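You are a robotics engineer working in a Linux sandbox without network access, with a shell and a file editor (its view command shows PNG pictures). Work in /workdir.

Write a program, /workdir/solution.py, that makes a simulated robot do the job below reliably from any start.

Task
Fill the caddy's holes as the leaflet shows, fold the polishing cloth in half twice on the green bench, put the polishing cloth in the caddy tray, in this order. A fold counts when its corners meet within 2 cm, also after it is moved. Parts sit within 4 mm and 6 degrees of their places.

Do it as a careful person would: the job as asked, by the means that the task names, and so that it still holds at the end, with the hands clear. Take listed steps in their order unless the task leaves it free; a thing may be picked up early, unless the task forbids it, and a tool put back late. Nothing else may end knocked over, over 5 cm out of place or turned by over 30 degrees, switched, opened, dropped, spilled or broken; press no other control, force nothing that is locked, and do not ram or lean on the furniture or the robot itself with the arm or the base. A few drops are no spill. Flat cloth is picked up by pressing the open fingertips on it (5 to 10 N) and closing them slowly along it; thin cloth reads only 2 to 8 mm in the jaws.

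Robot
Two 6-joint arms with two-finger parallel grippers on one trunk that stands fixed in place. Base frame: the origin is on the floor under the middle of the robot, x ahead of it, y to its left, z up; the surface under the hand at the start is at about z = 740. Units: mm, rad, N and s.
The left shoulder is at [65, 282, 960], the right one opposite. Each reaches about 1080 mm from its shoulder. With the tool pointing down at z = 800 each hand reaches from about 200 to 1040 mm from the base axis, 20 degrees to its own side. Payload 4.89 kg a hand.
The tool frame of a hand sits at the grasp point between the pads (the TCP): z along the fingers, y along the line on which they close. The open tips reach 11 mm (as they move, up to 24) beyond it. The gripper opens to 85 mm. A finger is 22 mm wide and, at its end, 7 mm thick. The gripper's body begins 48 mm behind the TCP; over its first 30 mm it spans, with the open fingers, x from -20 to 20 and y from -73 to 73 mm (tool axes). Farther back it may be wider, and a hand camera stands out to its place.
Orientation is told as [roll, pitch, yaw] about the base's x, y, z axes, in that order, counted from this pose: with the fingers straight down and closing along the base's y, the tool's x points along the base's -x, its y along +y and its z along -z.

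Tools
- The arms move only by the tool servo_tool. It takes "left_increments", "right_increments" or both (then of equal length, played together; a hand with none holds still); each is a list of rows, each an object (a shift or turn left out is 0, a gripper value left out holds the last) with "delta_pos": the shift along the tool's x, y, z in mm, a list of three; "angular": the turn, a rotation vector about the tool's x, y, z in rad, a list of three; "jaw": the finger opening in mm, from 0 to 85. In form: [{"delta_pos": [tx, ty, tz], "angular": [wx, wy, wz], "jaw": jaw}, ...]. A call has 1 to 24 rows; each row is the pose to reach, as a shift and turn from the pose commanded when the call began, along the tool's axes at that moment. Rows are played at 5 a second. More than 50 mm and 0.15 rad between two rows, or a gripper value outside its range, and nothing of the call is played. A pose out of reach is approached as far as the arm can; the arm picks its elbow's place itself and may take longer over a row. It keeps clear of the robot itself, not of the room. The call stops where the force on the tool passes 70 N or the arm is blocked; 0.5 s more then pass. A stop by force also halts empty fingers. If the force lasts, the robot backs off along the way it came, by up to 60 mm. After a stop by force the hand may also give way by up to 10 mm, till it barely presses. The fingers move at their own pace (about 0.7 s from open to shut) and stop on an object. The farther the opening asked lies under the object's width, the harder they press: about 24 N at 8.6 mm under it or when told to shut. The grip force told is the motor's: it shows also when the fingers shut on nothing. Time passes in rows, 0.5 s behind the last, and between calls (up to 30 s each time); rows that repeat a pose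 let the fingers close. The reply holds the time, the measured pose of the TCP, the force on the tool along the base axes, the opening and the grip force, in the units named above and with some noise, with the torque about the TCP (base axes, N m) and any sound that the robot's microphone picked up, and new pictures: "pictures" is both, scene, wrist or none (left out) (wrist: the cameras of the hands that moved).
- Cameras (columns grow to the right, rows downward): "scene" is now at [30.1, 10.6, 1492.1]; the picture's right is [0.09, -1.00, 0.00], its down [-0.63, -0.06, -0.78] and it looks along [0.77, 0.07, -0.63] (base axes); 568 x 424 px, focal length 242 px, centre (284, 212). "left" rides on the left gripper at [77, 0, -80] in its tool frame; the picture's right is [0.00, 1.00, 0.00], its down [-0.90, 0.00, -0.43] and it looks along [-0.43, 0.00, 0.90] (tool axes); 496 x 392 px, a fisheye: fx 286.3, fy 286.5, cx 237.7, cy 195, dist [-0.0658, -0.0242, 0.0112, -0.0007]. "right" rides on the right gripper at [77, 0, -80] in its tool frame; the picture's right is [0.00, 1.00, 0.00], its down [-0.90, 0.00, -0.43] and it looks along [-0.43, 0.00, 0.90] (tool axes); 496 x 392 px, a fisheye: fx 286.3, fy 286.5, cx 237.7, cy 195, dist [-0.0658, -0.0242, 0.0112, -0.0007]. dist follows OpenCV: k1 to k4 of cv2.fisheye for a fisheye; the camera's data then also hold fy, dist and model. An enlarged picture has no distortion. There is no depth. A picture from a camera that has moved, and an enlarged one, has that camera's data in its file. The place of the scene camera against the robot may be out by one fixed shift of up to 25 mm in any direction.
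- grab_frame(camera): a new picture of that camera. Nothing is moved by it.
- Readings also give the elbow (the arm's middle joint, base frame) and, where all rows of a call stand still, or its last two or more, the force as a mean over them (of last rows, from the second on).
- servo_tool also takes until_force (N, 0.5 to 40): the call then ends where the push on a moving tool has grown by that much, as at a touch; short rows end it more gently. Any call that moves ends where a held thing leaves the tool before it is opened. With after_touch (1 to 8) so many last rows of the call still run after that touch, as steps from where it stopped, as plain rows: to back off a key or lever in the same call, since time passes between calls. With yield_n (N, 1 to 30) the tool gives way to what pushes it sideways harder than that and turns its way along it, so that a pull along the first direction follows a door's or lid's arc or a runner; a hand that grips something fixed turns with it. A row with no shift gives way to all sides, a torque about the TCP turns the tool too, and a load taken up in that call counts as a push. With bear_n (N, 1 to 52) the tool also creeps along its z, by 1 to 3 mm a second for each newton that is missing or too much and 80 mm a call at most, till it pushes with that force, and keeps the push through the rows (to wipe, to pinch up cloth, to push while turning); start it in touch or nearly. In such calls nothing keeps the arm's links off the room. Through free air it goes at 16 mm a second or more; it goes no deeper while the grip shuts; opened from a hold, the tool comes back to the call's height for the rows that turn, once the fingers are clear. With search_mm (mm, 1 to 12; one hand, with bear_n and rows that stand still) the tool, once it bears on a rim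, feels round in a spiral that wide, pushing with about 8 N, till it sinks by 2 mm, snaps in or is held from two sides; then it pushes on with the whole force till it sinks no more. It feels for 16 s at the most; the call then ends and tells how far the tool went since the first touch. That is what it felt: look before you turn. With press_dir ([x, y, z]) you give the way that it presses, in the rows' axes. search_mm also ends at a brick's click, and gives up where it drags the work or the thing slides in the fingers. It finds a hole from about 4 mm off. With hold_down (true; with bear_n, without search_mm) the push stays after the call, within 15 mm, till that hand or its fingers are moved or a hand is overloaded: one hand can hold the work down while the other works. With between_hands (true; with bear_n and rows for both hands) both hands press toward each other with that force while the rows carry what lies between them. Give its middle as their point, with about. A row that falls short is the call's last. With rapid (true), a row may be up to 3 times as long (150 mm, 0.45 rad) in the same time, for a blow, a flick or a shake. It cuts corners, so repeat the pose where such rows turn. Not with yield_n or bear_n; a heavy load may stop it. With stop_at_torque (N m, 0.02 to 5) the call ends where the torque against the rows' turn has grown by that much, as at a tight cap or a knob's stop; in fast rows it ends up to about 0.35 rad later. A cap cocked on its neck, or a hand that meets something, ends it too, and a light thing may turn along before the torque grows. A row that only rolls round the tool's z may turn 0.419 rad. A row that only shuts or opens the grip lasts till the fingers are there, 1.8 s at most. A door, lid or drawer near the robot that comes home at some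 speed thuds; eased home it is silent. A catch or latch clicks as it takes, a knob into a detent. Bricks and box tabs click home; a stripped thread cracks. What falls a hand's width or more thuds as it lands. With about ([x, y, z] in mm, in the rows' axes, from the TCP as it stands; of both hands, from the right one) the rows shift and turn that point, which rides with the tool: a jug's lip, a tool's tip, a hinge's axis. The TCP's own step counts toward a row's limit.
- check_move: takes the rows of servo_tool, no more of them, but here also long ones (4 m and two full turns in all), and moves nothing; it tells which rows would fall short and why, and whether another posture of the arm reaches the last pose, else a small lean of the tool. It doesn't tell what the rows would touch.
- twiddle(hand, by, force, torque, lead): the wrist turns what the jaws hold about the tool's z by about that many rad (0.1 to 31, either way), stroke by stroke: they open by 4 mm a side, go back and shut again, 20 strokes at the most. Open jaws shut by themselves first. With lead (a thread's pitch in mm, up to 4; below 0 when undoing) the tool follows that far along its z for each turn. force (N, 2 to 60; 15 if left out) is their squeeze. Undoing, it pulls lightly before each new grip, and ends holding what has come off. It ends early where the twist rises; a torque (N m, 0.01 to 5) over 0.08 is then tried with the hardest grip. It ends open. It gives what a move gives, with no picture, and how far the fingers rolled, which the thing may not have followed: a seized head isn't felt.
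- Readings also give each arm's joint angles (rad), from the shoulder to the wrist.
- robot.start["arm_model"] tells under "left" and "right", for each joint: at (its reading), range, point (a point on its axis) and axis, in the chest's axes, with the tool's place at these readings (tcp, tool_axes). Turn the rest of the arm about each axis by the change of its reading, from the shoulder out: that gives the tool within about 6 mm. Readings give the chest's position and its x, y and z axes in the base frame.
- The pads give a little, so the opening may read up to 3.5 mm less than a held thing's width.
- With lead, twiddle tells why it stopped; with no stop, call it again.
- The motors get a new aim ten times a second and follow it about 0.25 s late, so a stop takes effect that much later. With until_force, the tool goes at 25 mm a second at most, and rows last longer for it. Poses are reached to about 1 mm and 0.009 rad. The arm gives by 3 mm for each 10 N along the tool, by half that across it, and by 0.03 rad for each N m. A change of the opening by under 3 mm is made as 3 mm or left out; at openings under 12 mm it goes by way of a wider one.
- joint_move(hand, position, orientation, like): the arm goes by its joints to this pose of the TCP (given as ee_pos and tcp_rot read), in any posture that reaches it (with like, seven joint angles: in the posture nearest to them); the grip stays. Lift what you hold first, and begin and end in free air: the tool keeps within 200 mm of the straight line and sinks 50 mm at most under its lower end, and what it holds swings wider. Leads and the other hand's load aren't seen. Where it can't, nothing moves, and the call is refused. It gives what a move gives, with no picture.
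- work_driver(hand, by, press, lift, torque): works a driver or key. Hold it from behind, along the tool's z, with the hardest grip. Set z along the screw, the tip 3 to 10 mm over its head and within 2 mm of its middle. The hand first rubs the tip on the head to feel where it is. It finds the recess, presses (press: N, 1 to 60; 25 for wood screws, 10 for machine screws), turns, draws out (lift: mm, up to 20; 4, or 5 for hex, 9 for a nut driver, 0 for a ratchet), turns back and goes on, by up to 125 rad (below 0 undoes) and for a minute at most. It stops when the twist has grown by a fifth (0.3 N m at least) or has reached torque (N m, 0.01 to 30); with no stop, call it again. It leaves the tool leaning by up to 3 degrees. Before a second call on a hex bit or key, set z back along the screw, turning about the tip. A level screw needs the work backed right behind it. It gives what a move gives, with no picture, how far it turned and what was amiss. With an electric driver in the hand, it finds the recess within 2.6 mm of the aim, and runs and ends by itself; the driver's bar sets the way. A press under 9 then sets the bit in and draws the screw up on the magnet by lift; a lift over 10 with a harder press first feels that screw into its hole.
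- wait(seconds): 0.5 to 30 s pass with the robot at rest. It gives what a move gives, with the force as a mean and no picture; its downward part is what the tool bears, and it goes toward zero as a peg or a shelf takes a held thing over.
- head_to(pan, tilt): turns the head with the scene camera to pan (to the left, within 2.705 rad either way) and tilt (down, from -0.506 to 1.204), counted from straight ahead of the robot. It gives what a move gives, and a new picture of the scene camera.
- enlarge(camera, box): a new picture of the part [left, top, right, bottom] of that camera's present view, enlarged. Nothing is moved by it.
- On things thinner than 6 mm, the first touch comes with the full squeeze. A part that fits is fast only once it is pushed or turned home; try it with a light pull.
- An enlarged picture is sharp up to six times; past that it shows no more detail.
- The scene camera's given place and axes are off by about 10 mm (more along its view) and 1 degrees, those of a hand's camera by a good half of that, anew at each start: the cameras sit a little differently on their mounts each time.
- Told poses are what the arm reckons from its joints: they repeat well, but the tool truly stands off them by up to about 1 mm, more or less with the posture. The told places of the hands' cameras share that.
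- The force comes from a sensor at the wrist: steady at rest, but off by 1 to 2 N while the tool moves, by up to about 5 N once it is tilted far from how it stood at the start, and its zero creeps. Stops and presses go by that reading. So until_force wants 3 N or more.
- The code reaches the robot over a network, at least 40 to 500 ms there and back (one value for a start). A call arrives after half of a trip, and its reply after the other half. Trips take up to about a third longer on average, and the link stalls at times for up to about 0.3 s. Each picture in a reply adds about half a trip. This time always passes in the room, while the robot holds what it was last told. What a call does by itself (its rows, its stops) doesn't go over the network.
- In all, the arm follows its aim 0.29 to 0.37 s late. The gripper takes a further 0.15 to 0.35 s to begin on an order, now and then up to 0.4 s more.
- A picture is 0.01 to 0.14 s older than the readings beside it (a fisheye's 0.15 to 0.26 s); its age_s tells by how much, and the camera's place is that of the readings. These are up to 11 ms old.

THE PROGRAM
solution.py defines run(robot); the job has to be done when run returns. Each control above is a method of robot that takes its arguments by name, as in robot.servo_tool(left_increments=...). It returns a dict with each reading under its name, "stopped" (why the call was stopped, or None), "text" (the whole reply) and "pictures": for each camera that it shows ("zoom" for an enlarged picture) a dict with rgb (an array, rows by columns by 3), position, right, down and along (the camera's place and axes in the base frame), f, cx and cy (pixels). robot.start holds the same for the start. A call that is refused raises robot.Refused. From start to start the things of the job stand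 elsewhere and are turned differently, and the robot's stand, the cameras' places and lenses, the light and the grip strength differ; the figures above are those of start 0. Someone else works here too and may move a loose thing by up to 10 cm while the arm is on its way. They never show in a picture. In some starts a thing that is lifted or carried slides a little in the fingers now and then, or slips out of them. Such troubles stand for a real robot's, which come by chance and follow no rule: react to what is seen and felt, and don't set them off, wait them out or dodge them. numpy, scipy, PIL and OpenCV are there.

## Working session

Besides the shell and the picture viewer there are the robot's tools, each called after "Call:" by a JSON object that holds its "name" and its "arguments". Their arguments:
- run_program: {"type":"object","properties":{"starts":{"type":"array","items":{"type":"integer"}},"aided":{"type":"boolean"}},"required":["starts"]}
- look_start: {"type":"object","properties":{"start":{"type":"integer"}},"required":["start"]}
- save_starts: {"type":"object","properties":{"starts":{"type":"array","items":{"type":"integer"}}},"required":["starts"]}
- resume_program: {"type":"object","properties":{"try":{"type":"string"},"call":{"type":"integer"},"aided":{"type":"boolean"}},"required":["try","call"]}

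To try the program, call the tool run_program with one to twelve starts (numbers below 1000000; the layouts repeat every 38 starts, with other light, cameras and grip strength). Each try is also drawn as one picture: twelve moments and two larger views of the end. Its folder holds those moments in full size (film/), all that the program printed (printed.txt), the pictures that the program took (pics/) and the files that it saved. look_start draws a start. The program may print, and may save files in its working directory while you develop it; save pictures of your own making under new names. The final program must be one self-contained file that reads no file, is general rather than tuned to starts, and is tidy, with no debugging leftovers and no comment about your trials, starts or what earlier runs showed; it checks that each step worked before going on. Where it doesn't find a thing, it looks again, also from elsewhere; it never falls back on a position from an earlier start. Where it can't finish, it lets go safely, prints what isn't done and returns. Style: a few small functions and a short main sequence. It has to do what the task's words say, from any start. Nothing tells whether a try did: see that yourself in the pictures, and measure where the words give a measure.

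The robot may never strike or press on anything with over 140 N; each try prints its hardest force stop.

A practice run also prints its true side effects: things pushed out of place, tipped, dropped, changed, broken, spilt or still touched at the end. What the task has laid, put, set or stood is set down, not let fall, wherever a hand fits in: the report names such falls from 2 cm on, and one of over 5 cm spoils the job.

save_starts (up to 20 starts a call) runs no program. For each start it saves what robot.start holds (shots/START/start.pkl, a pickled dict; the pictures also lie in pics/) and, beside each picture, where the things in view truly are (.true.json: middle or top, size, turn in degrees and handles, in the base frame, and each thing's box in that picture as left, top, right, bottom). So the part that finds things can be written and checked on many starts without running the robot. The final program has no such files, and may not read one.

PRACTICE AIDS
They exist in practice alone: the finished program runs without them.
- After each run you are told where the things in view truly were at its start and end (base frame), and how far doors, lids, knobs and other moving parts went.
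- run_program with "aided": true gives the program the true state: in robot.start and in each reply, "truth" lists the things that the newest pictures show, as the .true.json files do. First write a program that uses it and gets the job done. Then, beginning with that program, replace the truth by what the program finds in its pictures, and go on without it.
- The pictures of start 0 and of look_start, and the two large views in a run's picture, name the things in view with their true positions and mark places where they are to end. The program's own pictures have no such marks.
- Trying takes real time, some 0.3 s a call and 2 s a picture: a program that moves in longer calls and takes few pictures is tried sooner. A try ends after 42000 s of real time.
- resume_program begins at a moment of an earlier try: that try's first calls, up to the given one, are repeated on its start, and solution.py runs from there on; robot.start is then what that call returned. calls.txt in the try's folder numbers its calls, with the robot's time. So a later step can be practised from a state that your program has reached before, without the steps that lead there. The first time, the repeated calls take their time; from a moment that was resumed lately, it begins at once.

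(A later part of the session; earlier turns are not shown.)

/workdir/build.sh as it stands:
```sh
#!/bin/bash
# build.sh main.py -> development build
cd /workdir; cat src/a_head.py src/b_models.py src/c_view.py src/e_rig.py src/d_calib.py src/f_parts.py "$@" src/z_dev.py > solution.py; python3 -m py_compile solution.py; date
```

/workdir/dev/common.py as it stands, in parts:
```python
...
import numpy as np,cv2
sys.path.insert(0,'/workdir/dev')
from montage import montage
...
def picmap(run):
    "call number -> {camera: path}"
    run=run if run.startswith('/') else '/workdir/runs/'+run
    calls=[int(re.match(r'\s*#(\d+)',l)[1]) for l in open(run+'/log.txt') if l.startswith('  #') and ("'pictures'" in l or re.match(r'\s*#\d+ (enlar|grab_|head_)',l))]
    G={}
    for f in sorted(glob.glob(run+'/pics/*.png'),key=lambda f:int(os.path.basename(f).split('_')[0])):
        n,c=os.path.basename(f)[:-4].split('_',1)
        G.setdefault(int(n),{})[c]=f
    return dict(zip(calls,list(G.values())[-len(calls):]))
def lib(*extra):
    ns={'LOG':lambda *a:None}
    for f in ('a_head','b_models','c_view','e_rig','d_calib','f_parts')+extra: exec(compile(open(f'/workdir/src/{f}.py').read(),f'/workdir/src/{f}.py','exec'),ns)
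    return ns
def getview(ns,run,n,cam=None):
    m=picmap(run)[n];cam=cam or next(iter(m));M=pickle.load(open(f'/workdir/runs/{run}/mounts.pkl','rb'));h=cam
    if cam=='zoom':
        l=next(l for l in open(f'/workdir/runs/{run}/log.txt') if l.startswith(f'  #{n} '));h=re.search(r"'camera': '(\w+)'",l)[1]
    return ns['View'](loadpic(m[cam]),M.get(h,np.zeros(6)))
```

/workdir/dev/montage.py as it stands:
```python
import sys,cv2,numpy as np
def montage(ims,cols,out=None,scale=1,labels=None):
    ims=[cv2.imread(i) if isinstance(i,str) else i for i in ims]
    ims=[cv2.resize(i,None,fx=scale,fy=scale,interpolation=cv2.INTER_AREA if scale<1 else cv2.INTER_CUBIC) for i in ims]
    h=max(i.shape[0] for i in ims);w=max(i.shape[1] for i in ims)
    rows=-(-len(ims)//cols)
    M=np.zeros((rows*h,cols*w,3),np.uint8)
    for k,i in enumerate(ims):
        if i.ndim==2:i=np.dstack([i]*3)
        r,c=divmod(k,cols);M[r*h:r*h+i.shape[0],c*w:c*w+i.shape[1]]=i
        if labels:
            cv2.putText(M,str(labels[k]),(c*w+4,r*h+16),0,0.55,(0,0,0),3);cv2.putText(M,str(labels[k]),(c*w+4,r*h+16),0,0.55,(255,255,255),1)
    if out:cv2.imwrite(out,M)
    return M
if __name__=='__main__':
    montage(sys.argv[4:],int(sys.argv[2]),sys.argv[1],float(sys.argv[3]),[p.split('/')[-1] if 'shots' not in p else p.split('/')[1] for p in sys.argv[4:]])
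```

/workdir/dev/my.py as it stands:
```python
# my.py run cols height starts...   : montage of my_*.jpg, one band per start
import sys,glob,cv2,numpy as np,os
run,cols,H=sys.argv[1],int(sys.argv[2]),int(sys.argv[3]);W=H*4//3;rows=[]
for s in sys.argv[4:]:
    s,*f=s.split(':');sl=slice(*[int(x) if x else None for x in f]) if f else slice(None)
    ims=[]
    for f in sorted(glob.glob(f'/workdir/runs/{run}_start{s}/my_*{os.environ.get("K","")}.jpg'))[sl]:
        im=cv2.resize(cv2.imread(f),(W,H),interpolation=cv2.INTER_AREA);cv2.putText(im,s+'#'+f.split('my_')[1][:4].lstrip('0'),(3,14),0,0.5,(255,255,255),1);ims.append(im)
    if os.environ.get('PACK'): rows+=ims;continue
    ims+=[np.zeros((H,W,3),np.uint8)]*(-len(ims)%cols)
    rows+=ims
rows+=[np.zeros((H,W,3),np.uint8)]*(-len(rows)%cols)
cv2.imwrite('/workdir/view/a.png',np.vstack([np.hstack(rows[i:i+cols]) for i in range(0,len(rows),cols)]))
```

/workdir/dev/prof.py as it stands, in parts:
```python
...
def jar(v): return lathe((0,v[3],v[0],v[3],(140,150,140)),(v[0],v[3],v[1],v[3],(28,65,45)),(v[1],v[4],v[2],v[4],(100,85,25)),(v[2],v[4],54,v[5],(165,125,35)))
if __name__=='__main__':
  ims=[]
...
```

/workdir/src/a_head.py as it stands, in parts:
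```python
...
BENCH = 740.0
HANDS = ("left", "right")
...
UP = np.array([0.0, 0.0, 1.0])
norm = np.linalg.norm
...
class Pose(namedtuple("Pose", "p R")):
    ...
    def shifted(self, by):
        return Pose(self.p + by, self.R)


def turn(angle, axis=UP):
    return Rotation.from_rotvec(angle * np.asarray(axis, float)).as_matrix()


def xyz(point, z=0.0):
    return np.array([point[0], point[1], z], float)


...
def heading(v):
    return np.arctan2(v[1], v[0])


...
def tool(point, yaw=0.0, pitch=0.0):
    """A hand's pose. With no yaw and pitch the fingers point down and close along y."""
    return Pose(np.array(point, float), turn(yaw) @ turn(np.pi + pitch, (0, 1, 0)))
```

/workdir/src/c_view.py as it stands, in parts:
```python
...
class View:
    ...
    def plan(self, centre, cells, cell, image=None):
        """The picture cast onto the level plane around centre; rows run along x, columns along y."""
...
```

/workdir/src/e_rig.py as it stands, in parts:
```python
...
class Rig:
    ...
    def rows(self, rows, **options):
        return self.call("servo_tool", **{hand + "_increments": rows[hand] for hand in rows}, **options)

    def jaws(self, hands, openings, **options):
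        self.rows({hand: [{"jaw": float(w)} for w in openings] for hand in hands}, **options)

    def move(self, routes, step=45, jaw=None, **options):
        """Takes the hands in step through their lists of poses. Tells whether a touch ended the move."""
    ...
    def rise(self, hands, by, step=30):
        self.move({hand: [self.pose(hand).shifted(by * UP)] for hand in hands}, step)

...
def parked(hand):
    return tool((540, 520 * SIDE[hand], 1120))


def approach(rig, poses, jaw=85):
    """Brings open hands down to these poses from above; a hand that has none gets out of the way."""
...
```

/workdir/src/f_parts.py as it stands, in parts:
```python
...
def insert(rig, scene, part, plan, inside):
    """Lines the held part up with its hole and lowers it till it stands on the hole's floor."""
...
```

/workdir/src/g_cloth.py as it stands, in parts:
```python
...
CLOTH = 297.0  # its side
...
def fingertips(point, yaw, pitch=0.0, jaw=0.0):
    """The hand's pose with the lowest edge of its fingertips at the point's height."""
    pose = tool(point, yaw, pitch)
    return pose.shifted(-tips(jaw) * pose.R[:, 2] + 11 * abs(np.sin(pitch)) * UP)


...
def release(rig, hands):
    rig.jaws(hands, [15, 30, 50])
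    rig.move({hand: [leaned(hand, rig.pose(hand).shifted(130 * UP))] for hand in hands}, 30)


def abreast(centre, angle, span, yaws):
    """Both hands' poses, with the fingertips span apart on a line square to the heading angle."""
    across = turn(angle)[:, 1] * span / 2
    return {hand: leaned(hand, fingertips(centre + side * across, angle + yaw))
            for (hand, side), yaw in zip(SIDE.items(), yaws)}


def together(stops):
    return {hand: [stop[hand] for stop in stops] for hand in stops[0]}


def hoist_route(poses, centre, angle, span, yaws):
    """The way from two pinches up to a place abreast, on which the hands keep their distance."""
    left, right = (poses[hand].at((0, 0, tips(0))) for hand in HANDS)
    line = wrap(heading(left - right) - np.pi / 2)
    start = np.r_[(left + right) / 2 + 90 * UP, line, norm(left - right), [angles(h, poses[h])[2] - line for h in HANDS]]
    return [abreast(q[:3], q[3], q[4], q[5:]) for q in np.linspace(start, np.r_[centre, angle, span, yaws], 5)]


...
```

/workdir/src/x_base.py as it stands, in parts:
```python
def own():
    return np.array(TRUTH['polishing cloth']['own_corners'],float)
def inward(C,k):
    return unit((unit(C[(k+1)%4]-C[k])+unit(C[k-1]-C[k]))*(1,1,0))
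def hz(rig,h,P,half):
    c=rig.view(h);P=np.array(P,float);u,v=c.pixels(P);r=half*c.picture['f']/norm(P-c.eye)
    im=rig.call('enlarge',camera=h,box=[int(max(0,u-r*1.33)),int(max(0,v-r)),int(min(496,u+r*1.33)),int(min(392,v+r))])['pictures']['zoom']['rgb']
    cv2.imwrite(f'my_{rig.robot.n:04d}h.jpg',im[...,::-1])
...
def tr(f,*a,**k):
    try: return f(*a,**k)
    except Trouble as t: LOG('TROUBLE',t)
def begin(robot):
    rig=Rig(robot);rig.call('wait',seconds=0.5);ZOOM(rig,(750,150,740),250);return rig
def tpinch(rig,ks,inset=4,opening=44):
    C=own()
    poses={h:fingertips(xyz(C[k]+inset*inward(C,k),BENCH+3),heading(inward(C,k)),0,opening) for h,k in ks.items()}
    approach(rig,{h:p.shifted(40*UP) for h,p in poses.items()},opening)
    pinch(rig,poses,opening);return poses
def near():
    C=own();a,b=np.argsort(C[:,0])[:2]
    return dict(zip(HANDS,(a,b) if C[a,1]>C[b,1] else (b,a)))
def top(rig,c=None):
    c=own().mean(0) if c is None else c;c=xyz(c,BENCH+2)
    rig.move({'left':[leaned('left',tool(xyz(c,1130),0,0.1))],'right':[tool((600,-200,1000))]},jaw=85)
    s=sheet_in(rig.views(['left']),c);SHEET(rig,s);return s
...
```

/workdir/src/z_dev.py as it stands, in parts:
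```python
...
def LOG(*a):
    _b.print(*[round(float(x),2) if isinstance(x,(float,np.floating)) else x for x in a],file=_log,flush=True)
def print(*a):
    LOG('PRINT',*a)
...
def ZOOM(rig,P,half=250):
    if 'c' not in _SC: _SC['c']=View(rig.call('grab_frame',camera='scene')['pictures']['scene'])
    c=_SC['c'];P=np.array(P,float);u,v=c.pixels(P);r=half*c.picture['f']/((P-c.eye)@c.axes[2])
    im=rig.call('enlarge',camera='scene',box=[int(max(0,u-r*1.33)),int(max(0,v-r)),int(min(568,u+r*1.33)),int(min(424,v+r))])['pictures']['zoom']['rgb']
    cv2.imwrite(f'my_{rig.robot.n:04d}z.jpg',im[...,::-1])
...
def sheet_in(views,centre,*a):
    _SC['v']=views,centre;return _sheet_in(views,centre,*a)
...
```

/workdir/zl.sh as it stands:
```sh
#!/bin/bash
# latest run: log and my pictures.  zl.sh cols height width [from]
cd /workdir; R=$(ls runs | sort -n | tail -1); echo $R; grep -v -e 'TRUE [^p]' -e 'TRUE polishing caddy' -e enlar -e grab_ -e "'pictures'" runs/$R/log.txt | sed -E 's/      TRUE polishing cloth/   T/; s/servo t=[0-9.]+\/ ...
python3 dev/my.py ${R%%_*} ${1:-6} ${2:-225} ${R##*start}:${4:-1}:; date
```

View /workdir/view/a.png

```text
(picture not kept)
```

```bash
cd /workdir; cat > src/x1.py <<'F'
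def lpinch(rig,poses,opening,to):
    rig.move({hand: [pose] for hand, pose in poses.items()}, 15, jaw=opening)
    for _ in range(5):
        closing = [{"jaw": float(w)} for w in np.arange(max(map(rig.width, poses)) - 5, to+3, -5)] + [{"jaw": to}] * 2
        if not rig.rows({hand: [{}] * 4 + closing for hand in poses}, bear_n=7)["stopped"]: break
def run(robot):
    rig=begin(robot);C=own();P=C[2]
    rig.move({'left':[parked('left')],'right':[tool((640,60,900),0.8)]})
    for yaw in (0.8,-0.4,2.0):
        rig.move({'right':[fingertips(xyz(P,BENCH+30)+25*turn(yaw)[:,0],yaw,-0.4,85)]});hz(rig,'right',xyz(P,748),35)
    # press it flat
    rig.move({'right':[fingertips(xyz(P,BENCH+40),0.8)]},jaw=0);rig.jaws(['right'],[0,0])
    rig.move({'right':[fingertips(xyz(P,BENCH+4),0.8)]},10);rig.jaws(['right'],[0]*6,bear_n=10);rig.rise(['right'],40)
    rig.move({'right':[fingertips(xyz(P,BENCH+30)+25*turn(0.8)[:,0],0.8,-0.4,85)]},jaw=85);hz(rig,'right',xyz(P,748),35)
    for n,(inset,to) in enumerate(((6,8),(6,4),(0,0),(-4,0))):
        C=own();LOG('== inset',inset,to);u=inward(C,1)
        p=fingertips(xyz(C[1]+inset*u,BENCH+3),heading(u),0,44)
        if n==0: approach(rig,{'left':p.shifted(40*UP)},44)
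        else: rig.move({'left':[p.shifted(20*UP)]})
        lpinch(rig,{'left':p},44,to);hz(rig,'left',xyz(p.p,745),30)
        tr(rig.rise,['left'],45)
        tr(rig.move,{'left':[p.shifted(3*UP)]});rig.jaws(['left'],[15,30,50]);rig.rise(['left'],25);hz(rig,'left',xyz(p.p,745),30)
F
./build.sh src/g_cloth.py src/x_base.py src/x1.py
```

```text
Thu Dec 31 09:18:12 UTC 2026
```

Call:
{"name": "resume_program", "arguments": {"try": "031_start2", "call": 220, "aided": true}}

```text
start 2: the program ran to its end; ended at 653 s after 68 calls; force stops 0; side effects: none; picture: runs/034_start2/film.png
truly, at the start (base frame, mm): polishing caddy middle [760.0, -164.0, 754.0], turned -46.0 degrees; shellac bottle middle [839.0, 551.0, 798.0], turned -118.0 degrees; oil dropper middle [864.0, 89.0, 791.0], turned -152.0 degrees; beeswax jar middle [898.0, 196.0, 767.0], turned -154.0 degrees; cork block middle [792.0, 146.0, 762.0], turned 151.0 degrees; polishing cloth middle [640.0, 328.0, 761.0], its own corners [[613.0, 417.0, 741.0], [692.0, 344.0, 742.0], [605.0, 221.0, 741.0], [631.0, 257.0, 765.0]], 17% lying open; green bench top [878.0, 80.0, 740.0], turned -90.0 degrees; caddy tray top [732.0, -191.0, 746.0], turned -46.0 degrees
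truly, at the end (base frame, mm): polishing caddy middle [760.0, -164.0, 754.0], turned -46.0 degrees; shellac bottle middle [782.0, -31.0, 804.0], turned -150.0 degrees; oil dropper middle [815.0, -66.0, 797.0], turned -167.0 degrees; beeswax jar middle [853.0, -105.0, 773.0], turned -151.0 degrees; cork block middle [895.0, -148.0, 768.0], turned 134.0 degrees; polishing cloth middle [758.0, 227.0, 743.0], its own corners [[832.0, 379.0, 752.0], [609.0, 354.0, 741.0], [635.0, 74.0, 752.0], [867.0, 95.0, 762.0]], 87% lying open; green bench top [878.0, 80.0, 740.0], turned -90.0 degrees; caddy tray top [732.0, -191.0, 746.0], turned -46.0 degrees
real 198
```

```bash
cd /workdir; X='w85\|w84' ./zl.sh 4 300
```

```text
034_start2
   T [[886,361,763],[639,357,741],[646,71,759],[878,77,761]] 0.86 766
  #1 wait t=546/1 {'seconds': 0.5}
  #14 R12 [646 70 804] [ 0  0 46] F[1.2 0.6 0.3] w0.0 g16 
  #15 R2 [646 70 804] [ 0  0 46] F[1.0 0.5 0.3] w0.0 g16 
  #16 R4 [646 70 768] [ 0  0 46] F[1.3 0.4 0.8] w0.0 g16 
   T [[886,361,763],[639,357,741],[644,69,743],[878,77,762]] 0.85 766
  #17 R6 [646 71 765] [ 0  0 46] F[0.2 -0.9 9.9] w0.0 g16 {'bear_n': 10}
   T [[886,361,763],[639,357,741],[644,69,740],[878,77,762]] 0.85 766
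  #18 R2 [645 71 800] [ 0  0 46] F[0.9 0.5 -0.3] w0.0 g16 
   T [[886,361,763],[639,357,741],[645,70,751],[878,77,762]] 0.86 766
== inset 6 8
  #22 L19 [642 353 806] [  0   0 -44] F[0.7 -0.2 -0.3] w44 g0 R19 [540 -520 1118] [0 0 0] F[1.5 1.1 0.2] w44 g0 
  #23 L3 [643 352 764] [  0   0 -44] F[0.0 -0.7 0.4] w44 g0 
  #24 L12 [643 352 763] [  0   0 -44] F[0.6 0.6 0.3] w33 g0 {'bear_n': 7} stopped in row 6 (left hand): the held thing left the tool; the commanded pose is now the measur
   T [[886,361,763],[640,357,741],[645,70,751],[878,77,762]] 0.86 766
  #25 L10 [644 352 764] [  0   0 -44] F[-1.6 0.5 8.2] w8.1 g1 {'bear_n': 7}
   T [[885,361,770],[642,351,740],[645,70,752],[878,77,762]] 0.86 770
   T [[884,361,770],[642,351,740],[645,70,752],[878,77,762]] 0.86 770
  #28 L2 [644 352 806] [  0   0 -44] F[0.5 0.0 -0.3] w7.2 g0 
   T [[884,361,769],[634,354,741],[645,70,752],[878,77,762]] 0.86 769
  #29 L1 [642 353 768] [  0   0 -44] F[0.6 -0.2 1.2] w7.2 g0 
   T [[884,361,769],[633,354,741],[645,70,752],[878,77,762]] 0.86 769
  #30 L3 [642 353 768] [  0   0 -44] F[-0.2 0.3 0.0] w50 g0 
  #31 L1 [642 353 793] [  0   0 -44] F[0.1 0.2 -0.6] w50 g0 
== inset 6 4
  #34 L1 [638 349 785] [  0   0 -43] F[0.2 -0.5 0.4] w50 g0 
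  #35 L2 [637 350 765] [  0   0 -43] F[0.7 0.8 1.2] w44 g0 
  #36 L13 [636 349 764] [  0   0 -43] F[-0.2 0.3 6.5] w3.5 g1 {'bear_n': 7}
   T [[858,362,752],[639,349,740],[645,69,752],[877,77,762]] 0.86 765
  #39 L2 [637 350 806] [  0   0 -43] F[0.1 -0.1 -0.2] w3.2 g0 
   T [[848,367,752],[640,348,782],[644,68,751],[876,82,762]] 0.85 793
  #40 L1 [637 349 768] [  0   0 -43] F[0.6 0.7 1.0] w3.2 g0 
   T [[850,368,753],[640,347,743],[644,68,752],[876,82,762]] 0.86 765
  #41 L3 [637 349 768] [  0   0 -43] F[0.3 0.7 1.0] w49 g0 
   T [[850,368,753],[625,350,741],[644,68,752],[876,82,762]] 0.87 765
  #42 L1 [636 349 793] [  0   0 -43] F[0.1 -0.2 -1.1] w49 g0 
== inset 0 0
  #45 L1 [625 350 785] [  0   0 -41] F[0.6 -0.1 0.5] w49 g0 
  #46 L2 [625 350 766] [  0   0 -41] F[0.8 0.5 0.7] w44 g0 
  #47 L14 [625 350 763] [  0   0 -41] F[0.3 0.0 0.3] w34 g0 {'bear_n': 7} stopped in row 6 (left hand): the held thing left the tool; the commanded pose is now the measur
  #48 L12 [625 350 764] [  0   0 -41] F[-0.9 0.5 6.0] w1.7 g20 {'bear_n': 7}
   T [[845,369,751],[628,347,740],[644,67,752],[876,84,762]] 0.86 765
  #51 L2 [625 349 806] [  0   0 -41] F[0.4 -0.3 0.6] w1.7 g21 
   T [[835,375,751],[628,347,783],[639,71,751],[871,90,763]] 0.85 794
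  #52 L1 [625 349 768] [  0   0 -41] F[0.2 0.1 0.5] w1.7 g21 
   T [[837,375,752],[628,347,745],[639,71,752],[871,90,762]] 0.86 765
  #53 L3 [625 349 768] [  0   0 -41] F[-0.2 0.7 0.3] w50 g0 
   T [[837,375,752],[612,345,741],[640,71,752],[871,90,762]] 0.87 765
  #54 L1 [624 349 793] [  0   0 -41] F[0.3 0.1 -0.2] w50 g0 
   T [[837,375,752],[615,351,742],[640,71,752],[871,90,762]] 0.87 765
== inset -4 0
  #57 L1 [612 354 785] [  0   0 -40] F[0.4 0.7 -0.4] w50 g0 
  #58 L2 [612 353 765] [  0   0 -40] F[0.4 -0.3 0.2] w44 g0 
  #59 L14 [611 353 764] [  0   0 -40] F[0.3 0.6 1.2] w19 g0 {'bear_n': 7} stopped in row 9 (left hand): the held thing left the tool; the commanded pose is now the measur
  #60 L9 [611 353 764] [  0   0 -39] F[-0.7 0.2 6.3] w1.2 g20 {'bear_n': 7}
   T [[838,375,752],[616,350,740],[640,71,752],[871,90,762]] 0.88 765
  #63 L2 [611 353 807] [  0   0 -39] F[0.6 -0.1 -0.8] w1.2 g21 
   T [[831,379,751],[616,350,783],[635,74,751],[867,95,763]] 0.86 794
  #64 L1 [611 353 767] [  0   0 -39] F[0.9 1.1 1.0] w1.2 g21 
   T [[832,379,752],[616,350,744],[635,74,752],[867,95,762]] 0.87 765
  #65 L3 [612 353 768] [  0   0 -39] F[0.5 0.1 0.4] w49 g0 
   T [[832,379,752],[609,354,741],[635,74,752],[867,95,762]] 0.87 765
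  #66 L1 [611 354 793] [  0   0 -39] F[0.3 0.3 0.2] w49 g0 
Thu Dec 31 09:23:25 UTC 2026
```

View /workdir/view/a.png

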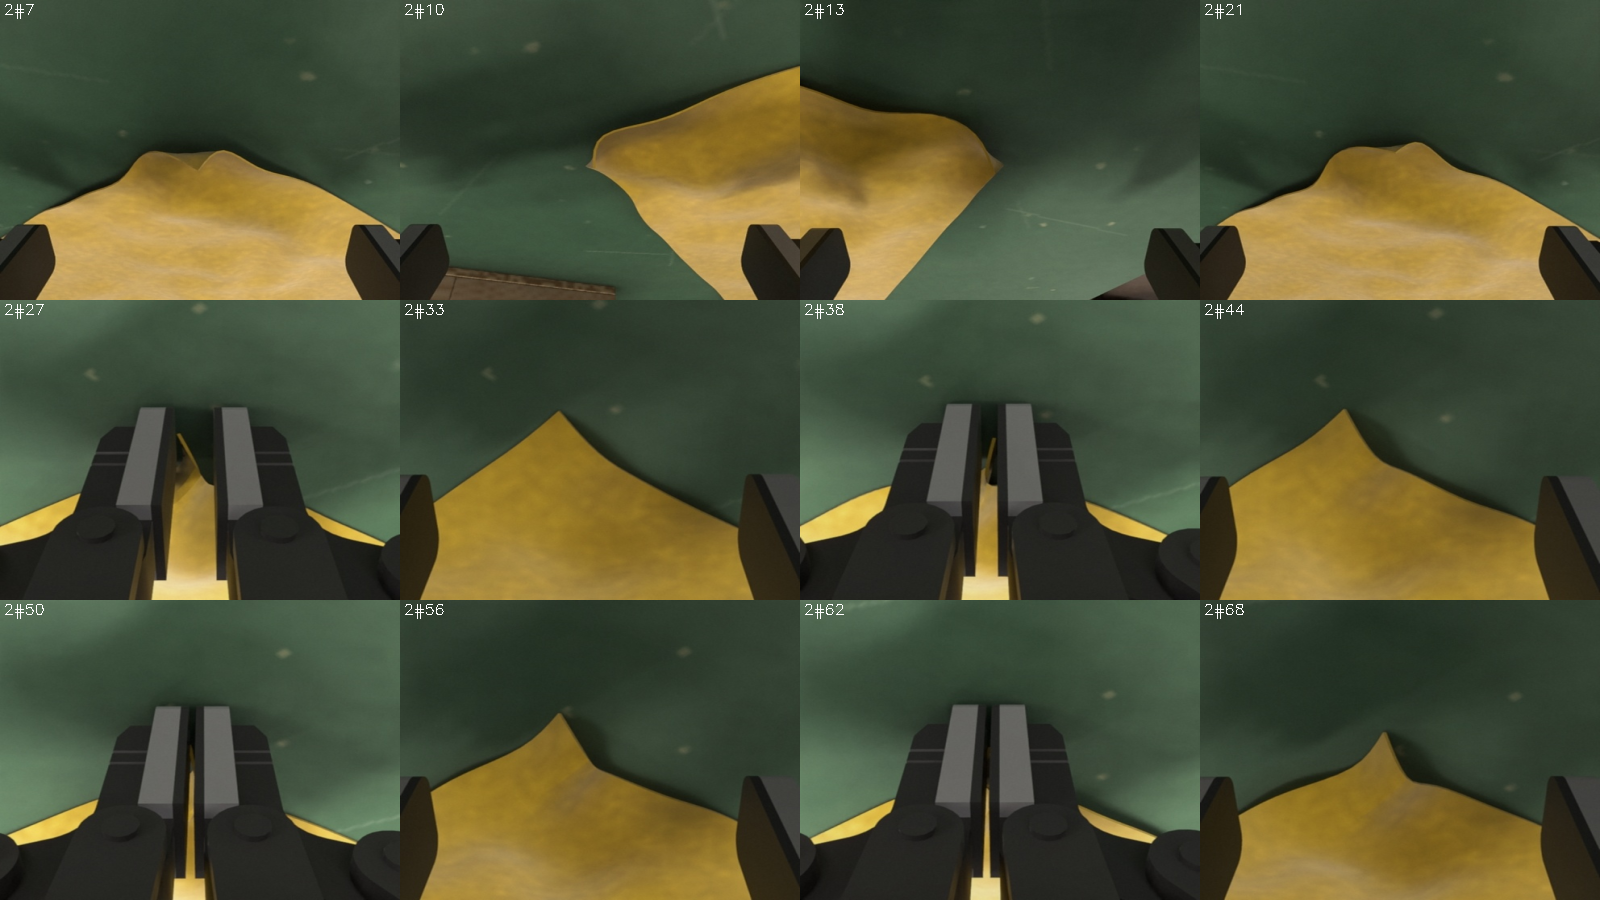

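```bash
cd /workdir; cat > dev/corn.py <<'F'
import sys,time,ast;sys.path.insert(0,'/workdir/dev')
from common import *
ns=lib('g_cloth');globals().update({k:v for k,v in ns.items() if not k.startswith('__')})
def sheets(pattern):
    for d in sorted(glob.glob('/workdir/runs/'+pattern)):
        run=os.path.basename(d);C=None
        for l in open(d+'/log.txt'):
            if l.startswith('  #'): n=int(l.split()[0][1:])
            if 'TRUE polishing cloth' in l: C=np.array(ast.literal_eval(l[l.index('[['):l.index(']]')+2]),float)+0.5
            if l.startswith('SHEET'): yield run,n,C
if __name__=='__main__':
    X=[];ims=[]
    for run,n,C in sheets(sys.argv[1]):
        v=getview(ns,run,n,'left');c=xyz(v.eye+(120,0,0),742);s=sheet_in([v],c);o=s.outline
        for k in s.corners:
            def ang(sp):
                a,b=o[(k.arc-sp)%len(o)]-o[k.arc],o[(k.arc+sp)%len(o)]-o[k.arc]
                return np.degrees(np.arctan2(np.cross(b,a)[2],a@b))%360
            d=norm((C-k.p)[:,:2],axis=1);j=d.argmin()
            im=v.plan(k.p+10*k.inward,40,1.0)
            X.append([d[j],C[j,2]-740,ang(6),ang(12),ang(25),ang(45),im.max(2).min()]);ims.append(im)
    pickle.dump((np.array(X),ims),open('/tmp/corn.pkl','wb'))
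F
python3 dev/corn.py '029*'; python3 - <<'F'
import pickle,numpy as np,cv2
X,ims=pickle.load(open('/tmp/corn.pkl','rb'));ok=X[:,6]>30
y=X[:,0]<11;print(len(X),y.sum())
for f,name in((2,'6'),(3,'12'),(4,'25'),(5,'45')):
    b=[0,60,70,80,90,100,110,120,130,140,150,360]
    print(name,*[f'{lo}:{(y&m).sum()}/{m.sum()}' for lo,hi in zip(b,b[1:]) for m in [(X[:,f]>=lo)&(X[:,f]<hi)]])
o=np.argsort(X[:,2]+X[:,3])[:200];T=[]
for i in o:
    im=ims[i][::-1,::-1,::-1].copy();cv2.putText(im,f'{X[i,0]:.0f}',(1,12),0,0.45,(255,255,255) if y[i] else (0,0,255),1);T.append(im)
cv2.imwrite('/workdir/view/a.png',np.vstack([np.hstack(T[i:i+20]) for i in range(0,200,20)]))
F
```

```text
327 94
6 0:0/1 60:2/4 70:2/2 80:2/5 90:3/13 100:9/21 110:13/36 120:19/52 130:26/91 140:15/67 150:3/35
12 0:6/10 60:4/7 70:5/18 80:9/24 90:14/40 100:19/60 110:23/80 120:12/53 130:2/23 140:0/9 150:0/3
25 0:15/29 60:4/22 70:9/25 80:17/40 90:15/46 100:23/73 110:9/52 120:2/40 130:0/0 140:0/0 150:0/0
45 0:16/36 60:10/18 70:6/23 80:11/33 90:19/55 100:23/61 110:3/37 120:2/28 130:2/19 140:1/9 150:1/8
```

View /workdir/view/a.png

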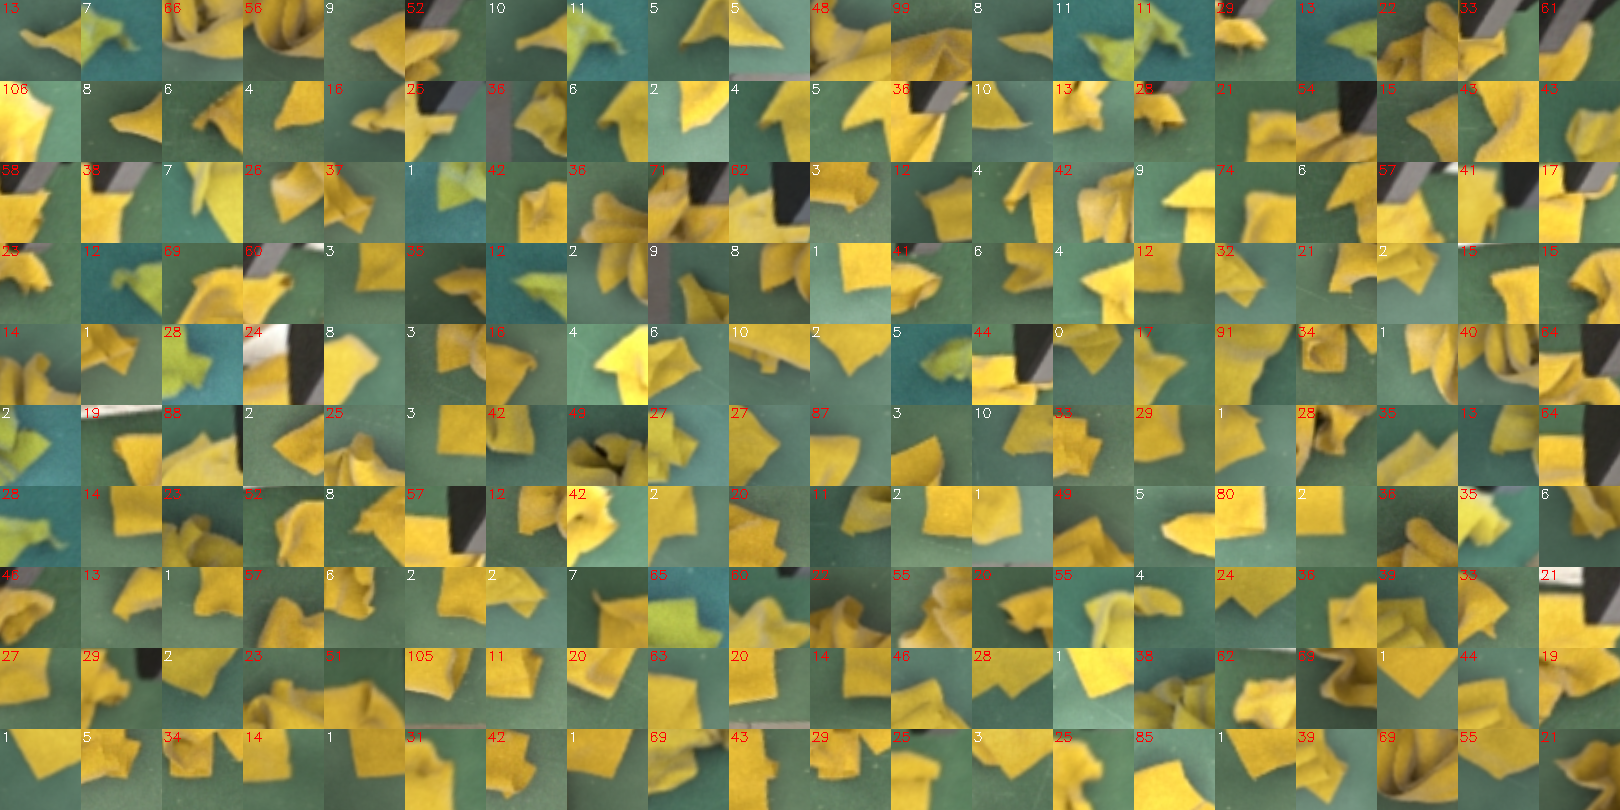

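```bash
cd /workdir; cat > src/x1.py <<'F'
def run(robot):
    rig=begin(robot)
    for n,y in enumerate((135,135,100)):
        yaws=np.radians([-y,y])
        poses=tpinch(rig,near(),3)
        foot=np.array([540,220,BENCH]);span=275
        rig.move(together(hoist_route(poses,foot+(CLOTH+10)*UP,0,span,yaws)),35)
        ZOOM(rig,foot+170*UP,200);L=CLOTH
        way = ((10, L - 25), (45, L - 45), (L-20, 30), (L + 5, 8))
        rig.move(together([abreast(foot + (x, 0, z), 0, span, yaws) for x, z in way]), 30)
        release(rig,HANDS);top(rig);ZOOM(rig,own().mean(0),170)
F
./build.sh src/g_cloth.py src/x_base.py src/x1.py
```

```text
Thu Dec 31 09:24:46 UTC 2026
```

Call:
{"name": "resume_program", "arguments": {"try": "029_start2", "call": 189, "aided": true}}

```text
start 2: the program ran to its end; ended at 581 s after 37 calls; force stops 0; side effects: none; picture: runs/035_start2/film.png
truly, at the start (base frame, mm): polishing caddy middle [760.0, -164.0, 754.0], turned -46.0 degrees; shellac bottle middle [839.0, 551.0, 798.0], turned -118.0 degrees; oil dropper middle [864.0, 89.0, 791.0], turned -152.0 degrees; beeswax jar middle [898.0, 196.0, 767.0], turned -154.0 degrees; cork block middle [792.0, 146.0, 762.0], turned 151.0 degrees; polishing cloth middle [640.0, 328.0, 761.0], its own corners [[613.0, 417.0, 741.0], [692.0, 344.0, 742.0], [605.0, 221.0, 741.0], [631.0, 257.0, 765.0]], 17% lying open; green bench top [878.0, 80.0, 740.0], turned -90.0 degrees; caddy tray top [732.0, -191.0, 746.0], turned -46.0 degrees
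truly, at the end (base frame, mm): polishing caddy middle [760.0, -164.0, 754.0], turned -46.0 degrees; shellac bottle middle [782.0, -31.0, 804.0], turned -150.0 degrees; oil dropper middle [815.0, -66.0, 797.0], turned -167.0 degrees; beeswax jar middle [853.0, -105.0, 773.0], turned -151.0 degrees; cork block middle [895.0, -148.0, 768.0], turned 134.0 degrees; polishing cloth middle [737.0, 203.0, 745.0], its own corners [[604.0, 340.0, 741.0], [843.0, 347.0, 756.0], [855.0, 88.0, 773.0], [667.0, 53.0, 752.0]], 78% lying open; green bench top [878.0, 80.0, 740.0], turned -90.0 degrees; caddy tray top [732.0, -191.0, 746.0], turned -46.0 degrees
real 210
```

```bash
cd /workdir; X='w85\|w84\|w44' ./zl.sh 3 300
```

```text
035_start2
   T [[905,346,755],[622,315,741],[657,40,757],[885,136,746]] 0.9 759
  #1 wait t=481/1 {'seconds': 0.5}
   T [[905,346,755],[622,315,741],[658,41,757],[885,136,746]] 0.9 759
  #6 L14 [624 313 764] [  0   0 -38] F[-0.7 1.1 8.3] w1.2 g21 R14 [659 42 765] [ 0  0 60] F[-0.2 -0.2 7.8] w2.0 g21 {'bear_n': 7}
   T [[909,349,745],[625,312,740],[664,50,757],[874,129,746]] 0.87 758
  #7 L19 [539 357 1067] [   0    0 -135] F[0.0 -0.7 0.7] w1.2 g21 R19 [541 83 1068] [  1   0 135] F[0.5 1.7 -0.4] w2.0 g20 
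   T [[544,344,772],[538,356,1044],[537,88,1060],[553,84,804]] 0.12 1060
   T [[537,346,772],[538,356,1044],[536,88,1060],[552,87,804]] 0.12 1060
  #9 L17 [841 358 772] [   0    0 -135] F[0.6 -0.3 0.2] w1.2 g20 R17 [839 83 773] [ -5   2 135] F[0.4 1.0 0.2] w2.0 g21 
   T [[567,364,744],[840,356,748],[835,89,765],[586,75,748]] 0.84 765
  #10 L3 [841 358 772] [   0    0 -135] F[0.1 0.9 0.0] w49 g0 R3 [839 83 773] [ -5   2 135] F[0.8 0.2 -0.1] w49 g0 
   T [[567,364,744],[837,345,755],[855,97,744],[587,75,748]] 0.89 759
  #11 L5 [842 358 902] [   0    0 -135] F[1.2 0.4 -0.4] w49 g0 R5 [837 82 903] [ -8   3 135] F[0.5 0.3 -0.4] w49 g0 
SHEET 0.91 (581,69) a101 d7 (859,78) a48 d11 (843,349) a124 d60 (561,363) a87 d0
  #17 L14 [570 363 764] [  0   0 -45] F[0.8 0.7 0.8] w29 g0 R14 [589 77 763] [ 0  0 49] F[1.0 0.5 0.9] w29 g0 {'bear_n': 7} stopped in row 7 (right hand): the held thing 
   T [[567,363,744],[837,345,755],[855,97,744],[591,77,751]] 0.89 759
  #18 L11 [570 363 764] [  0   0 -45] F[0.0 0.5 6.9] w1.7 g21 R11 [589 77 764] [ 0  0 49] F[0.2 0.3 5.8] w1.2 g21 {'bear_n': 7}
   T [[571,363,750],[835,346,755],[855,97,743],[594,83,753]] 0.86 761
  #19 L15 [539 357 1068] [   0    0 -135] F[0.7 0.8 -0.5] w1.7 g21 R15 [539 81 1067] [  0   0 135] F[0.5 1.2 0.2] w0.9 g21 
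   T [[540,358,1055],[549,337,802],[492,88,794],[535,87,1057]] 0.13 1059
   T [[540,358,1055],[553,341,802],[494,88,793],[535,87,1057]] 0.14 1059
  #21 L17 [841 356 771] [   0    0 -135] F[0.4 0.3 0.7] w1.7 g21 R17 [840 82 773] [ -5   2 135] F[0.2 0.3 -0.1] w0.9 g21 
   T [[842,357,757],[570,346,741],[593,65,762],[836,88,762]] 0.85 763
  #22 L3 [841 356 771] [   0    0 -135] F[0.4 0.4 0.8] w50 g0 R3 [840 82 773] [ -5   2 135] F[0.2 0.5 0.0] w49 g0 
   T [[812,365,752],[571,346,741],[591,65,761],[835,79,752]] 0.86 765
  #23 L5 [842 356 901] [   0    0 -135] F[0.8 0.4 -0.7] w50 g0 R5 [839 81 903] [ -8   3 134] F[1.1 -0.1 -0.5] w49 g0 
SHEET 0.87 (579,55) a117 d54 (847,74) a85 d0 (821,366) a98 d0 (568,344) a97 d2
   T [[812,365,752],[571,346,741],[589,63,758],[835,79,752]] 0.86 765
  #29 L14 [573 344 764] [  0   0 -41] F[0.0 1.2 8.3] w1.2 g20 R14 [593 66 764] [ 0  0 49] F[1.6 1.4 6.0] w2.9 g6 {'bear_n': 7}
   T [[795,364,748],[579,338,740],[597,71,760],[819,73,754]] 0.79 766
  #30 L11 [540 356 1068] [   0    0 -100] F[-0.3 0.5 -0.4] w1.2 g21 R11 [539 83 1067] [  0   0 100] F[1.0 0.5 -0.1] w2.9 g6 
   T [[545,346,780],[539,348,1044],[539,89,1062],[588,95,829]] 0.12 1062
   T [[550,344,783],[539,349,1044],[539,89,1062],[589,94,830]] 0.13 1062
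  #32 L17 [841 358 771] [   0    0 -100] F[0.0 -0.1 0.9] w1.2 g21 R17 [840 80 773] [ -5  -1 100] F[1.1 0.5 0.6] w2.9 g7 
   T [[604,340,741],[840,350,747],[840,86,768],[667,53,752]] 0.72 768
  #33 L3 [841 358 771] [   0    0 -100] F[-0.1 0.3 0.3] w49 g0 R3 [840 80 773] [ -5  -1 100] F[1.0 0.5 0.0] w49 g0 
   T [[604,340,741],[843,347,756],[855,88,773],[667,53,752]] 0.78 774
  #34 L5 [840 358 901] [   0    0 -100] F[0.5 0.8 0.6] w49 g0 R5 [839 79 902] [ -8  -2 100] F[0.3 -0.3 0.2] w49 g0 
SHEET 0.81 (649,41) a106 d25 (856,66) a61 d7 (848,350) a112 d35 (588,336) a95 d6
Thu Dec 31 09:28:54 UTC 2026
```

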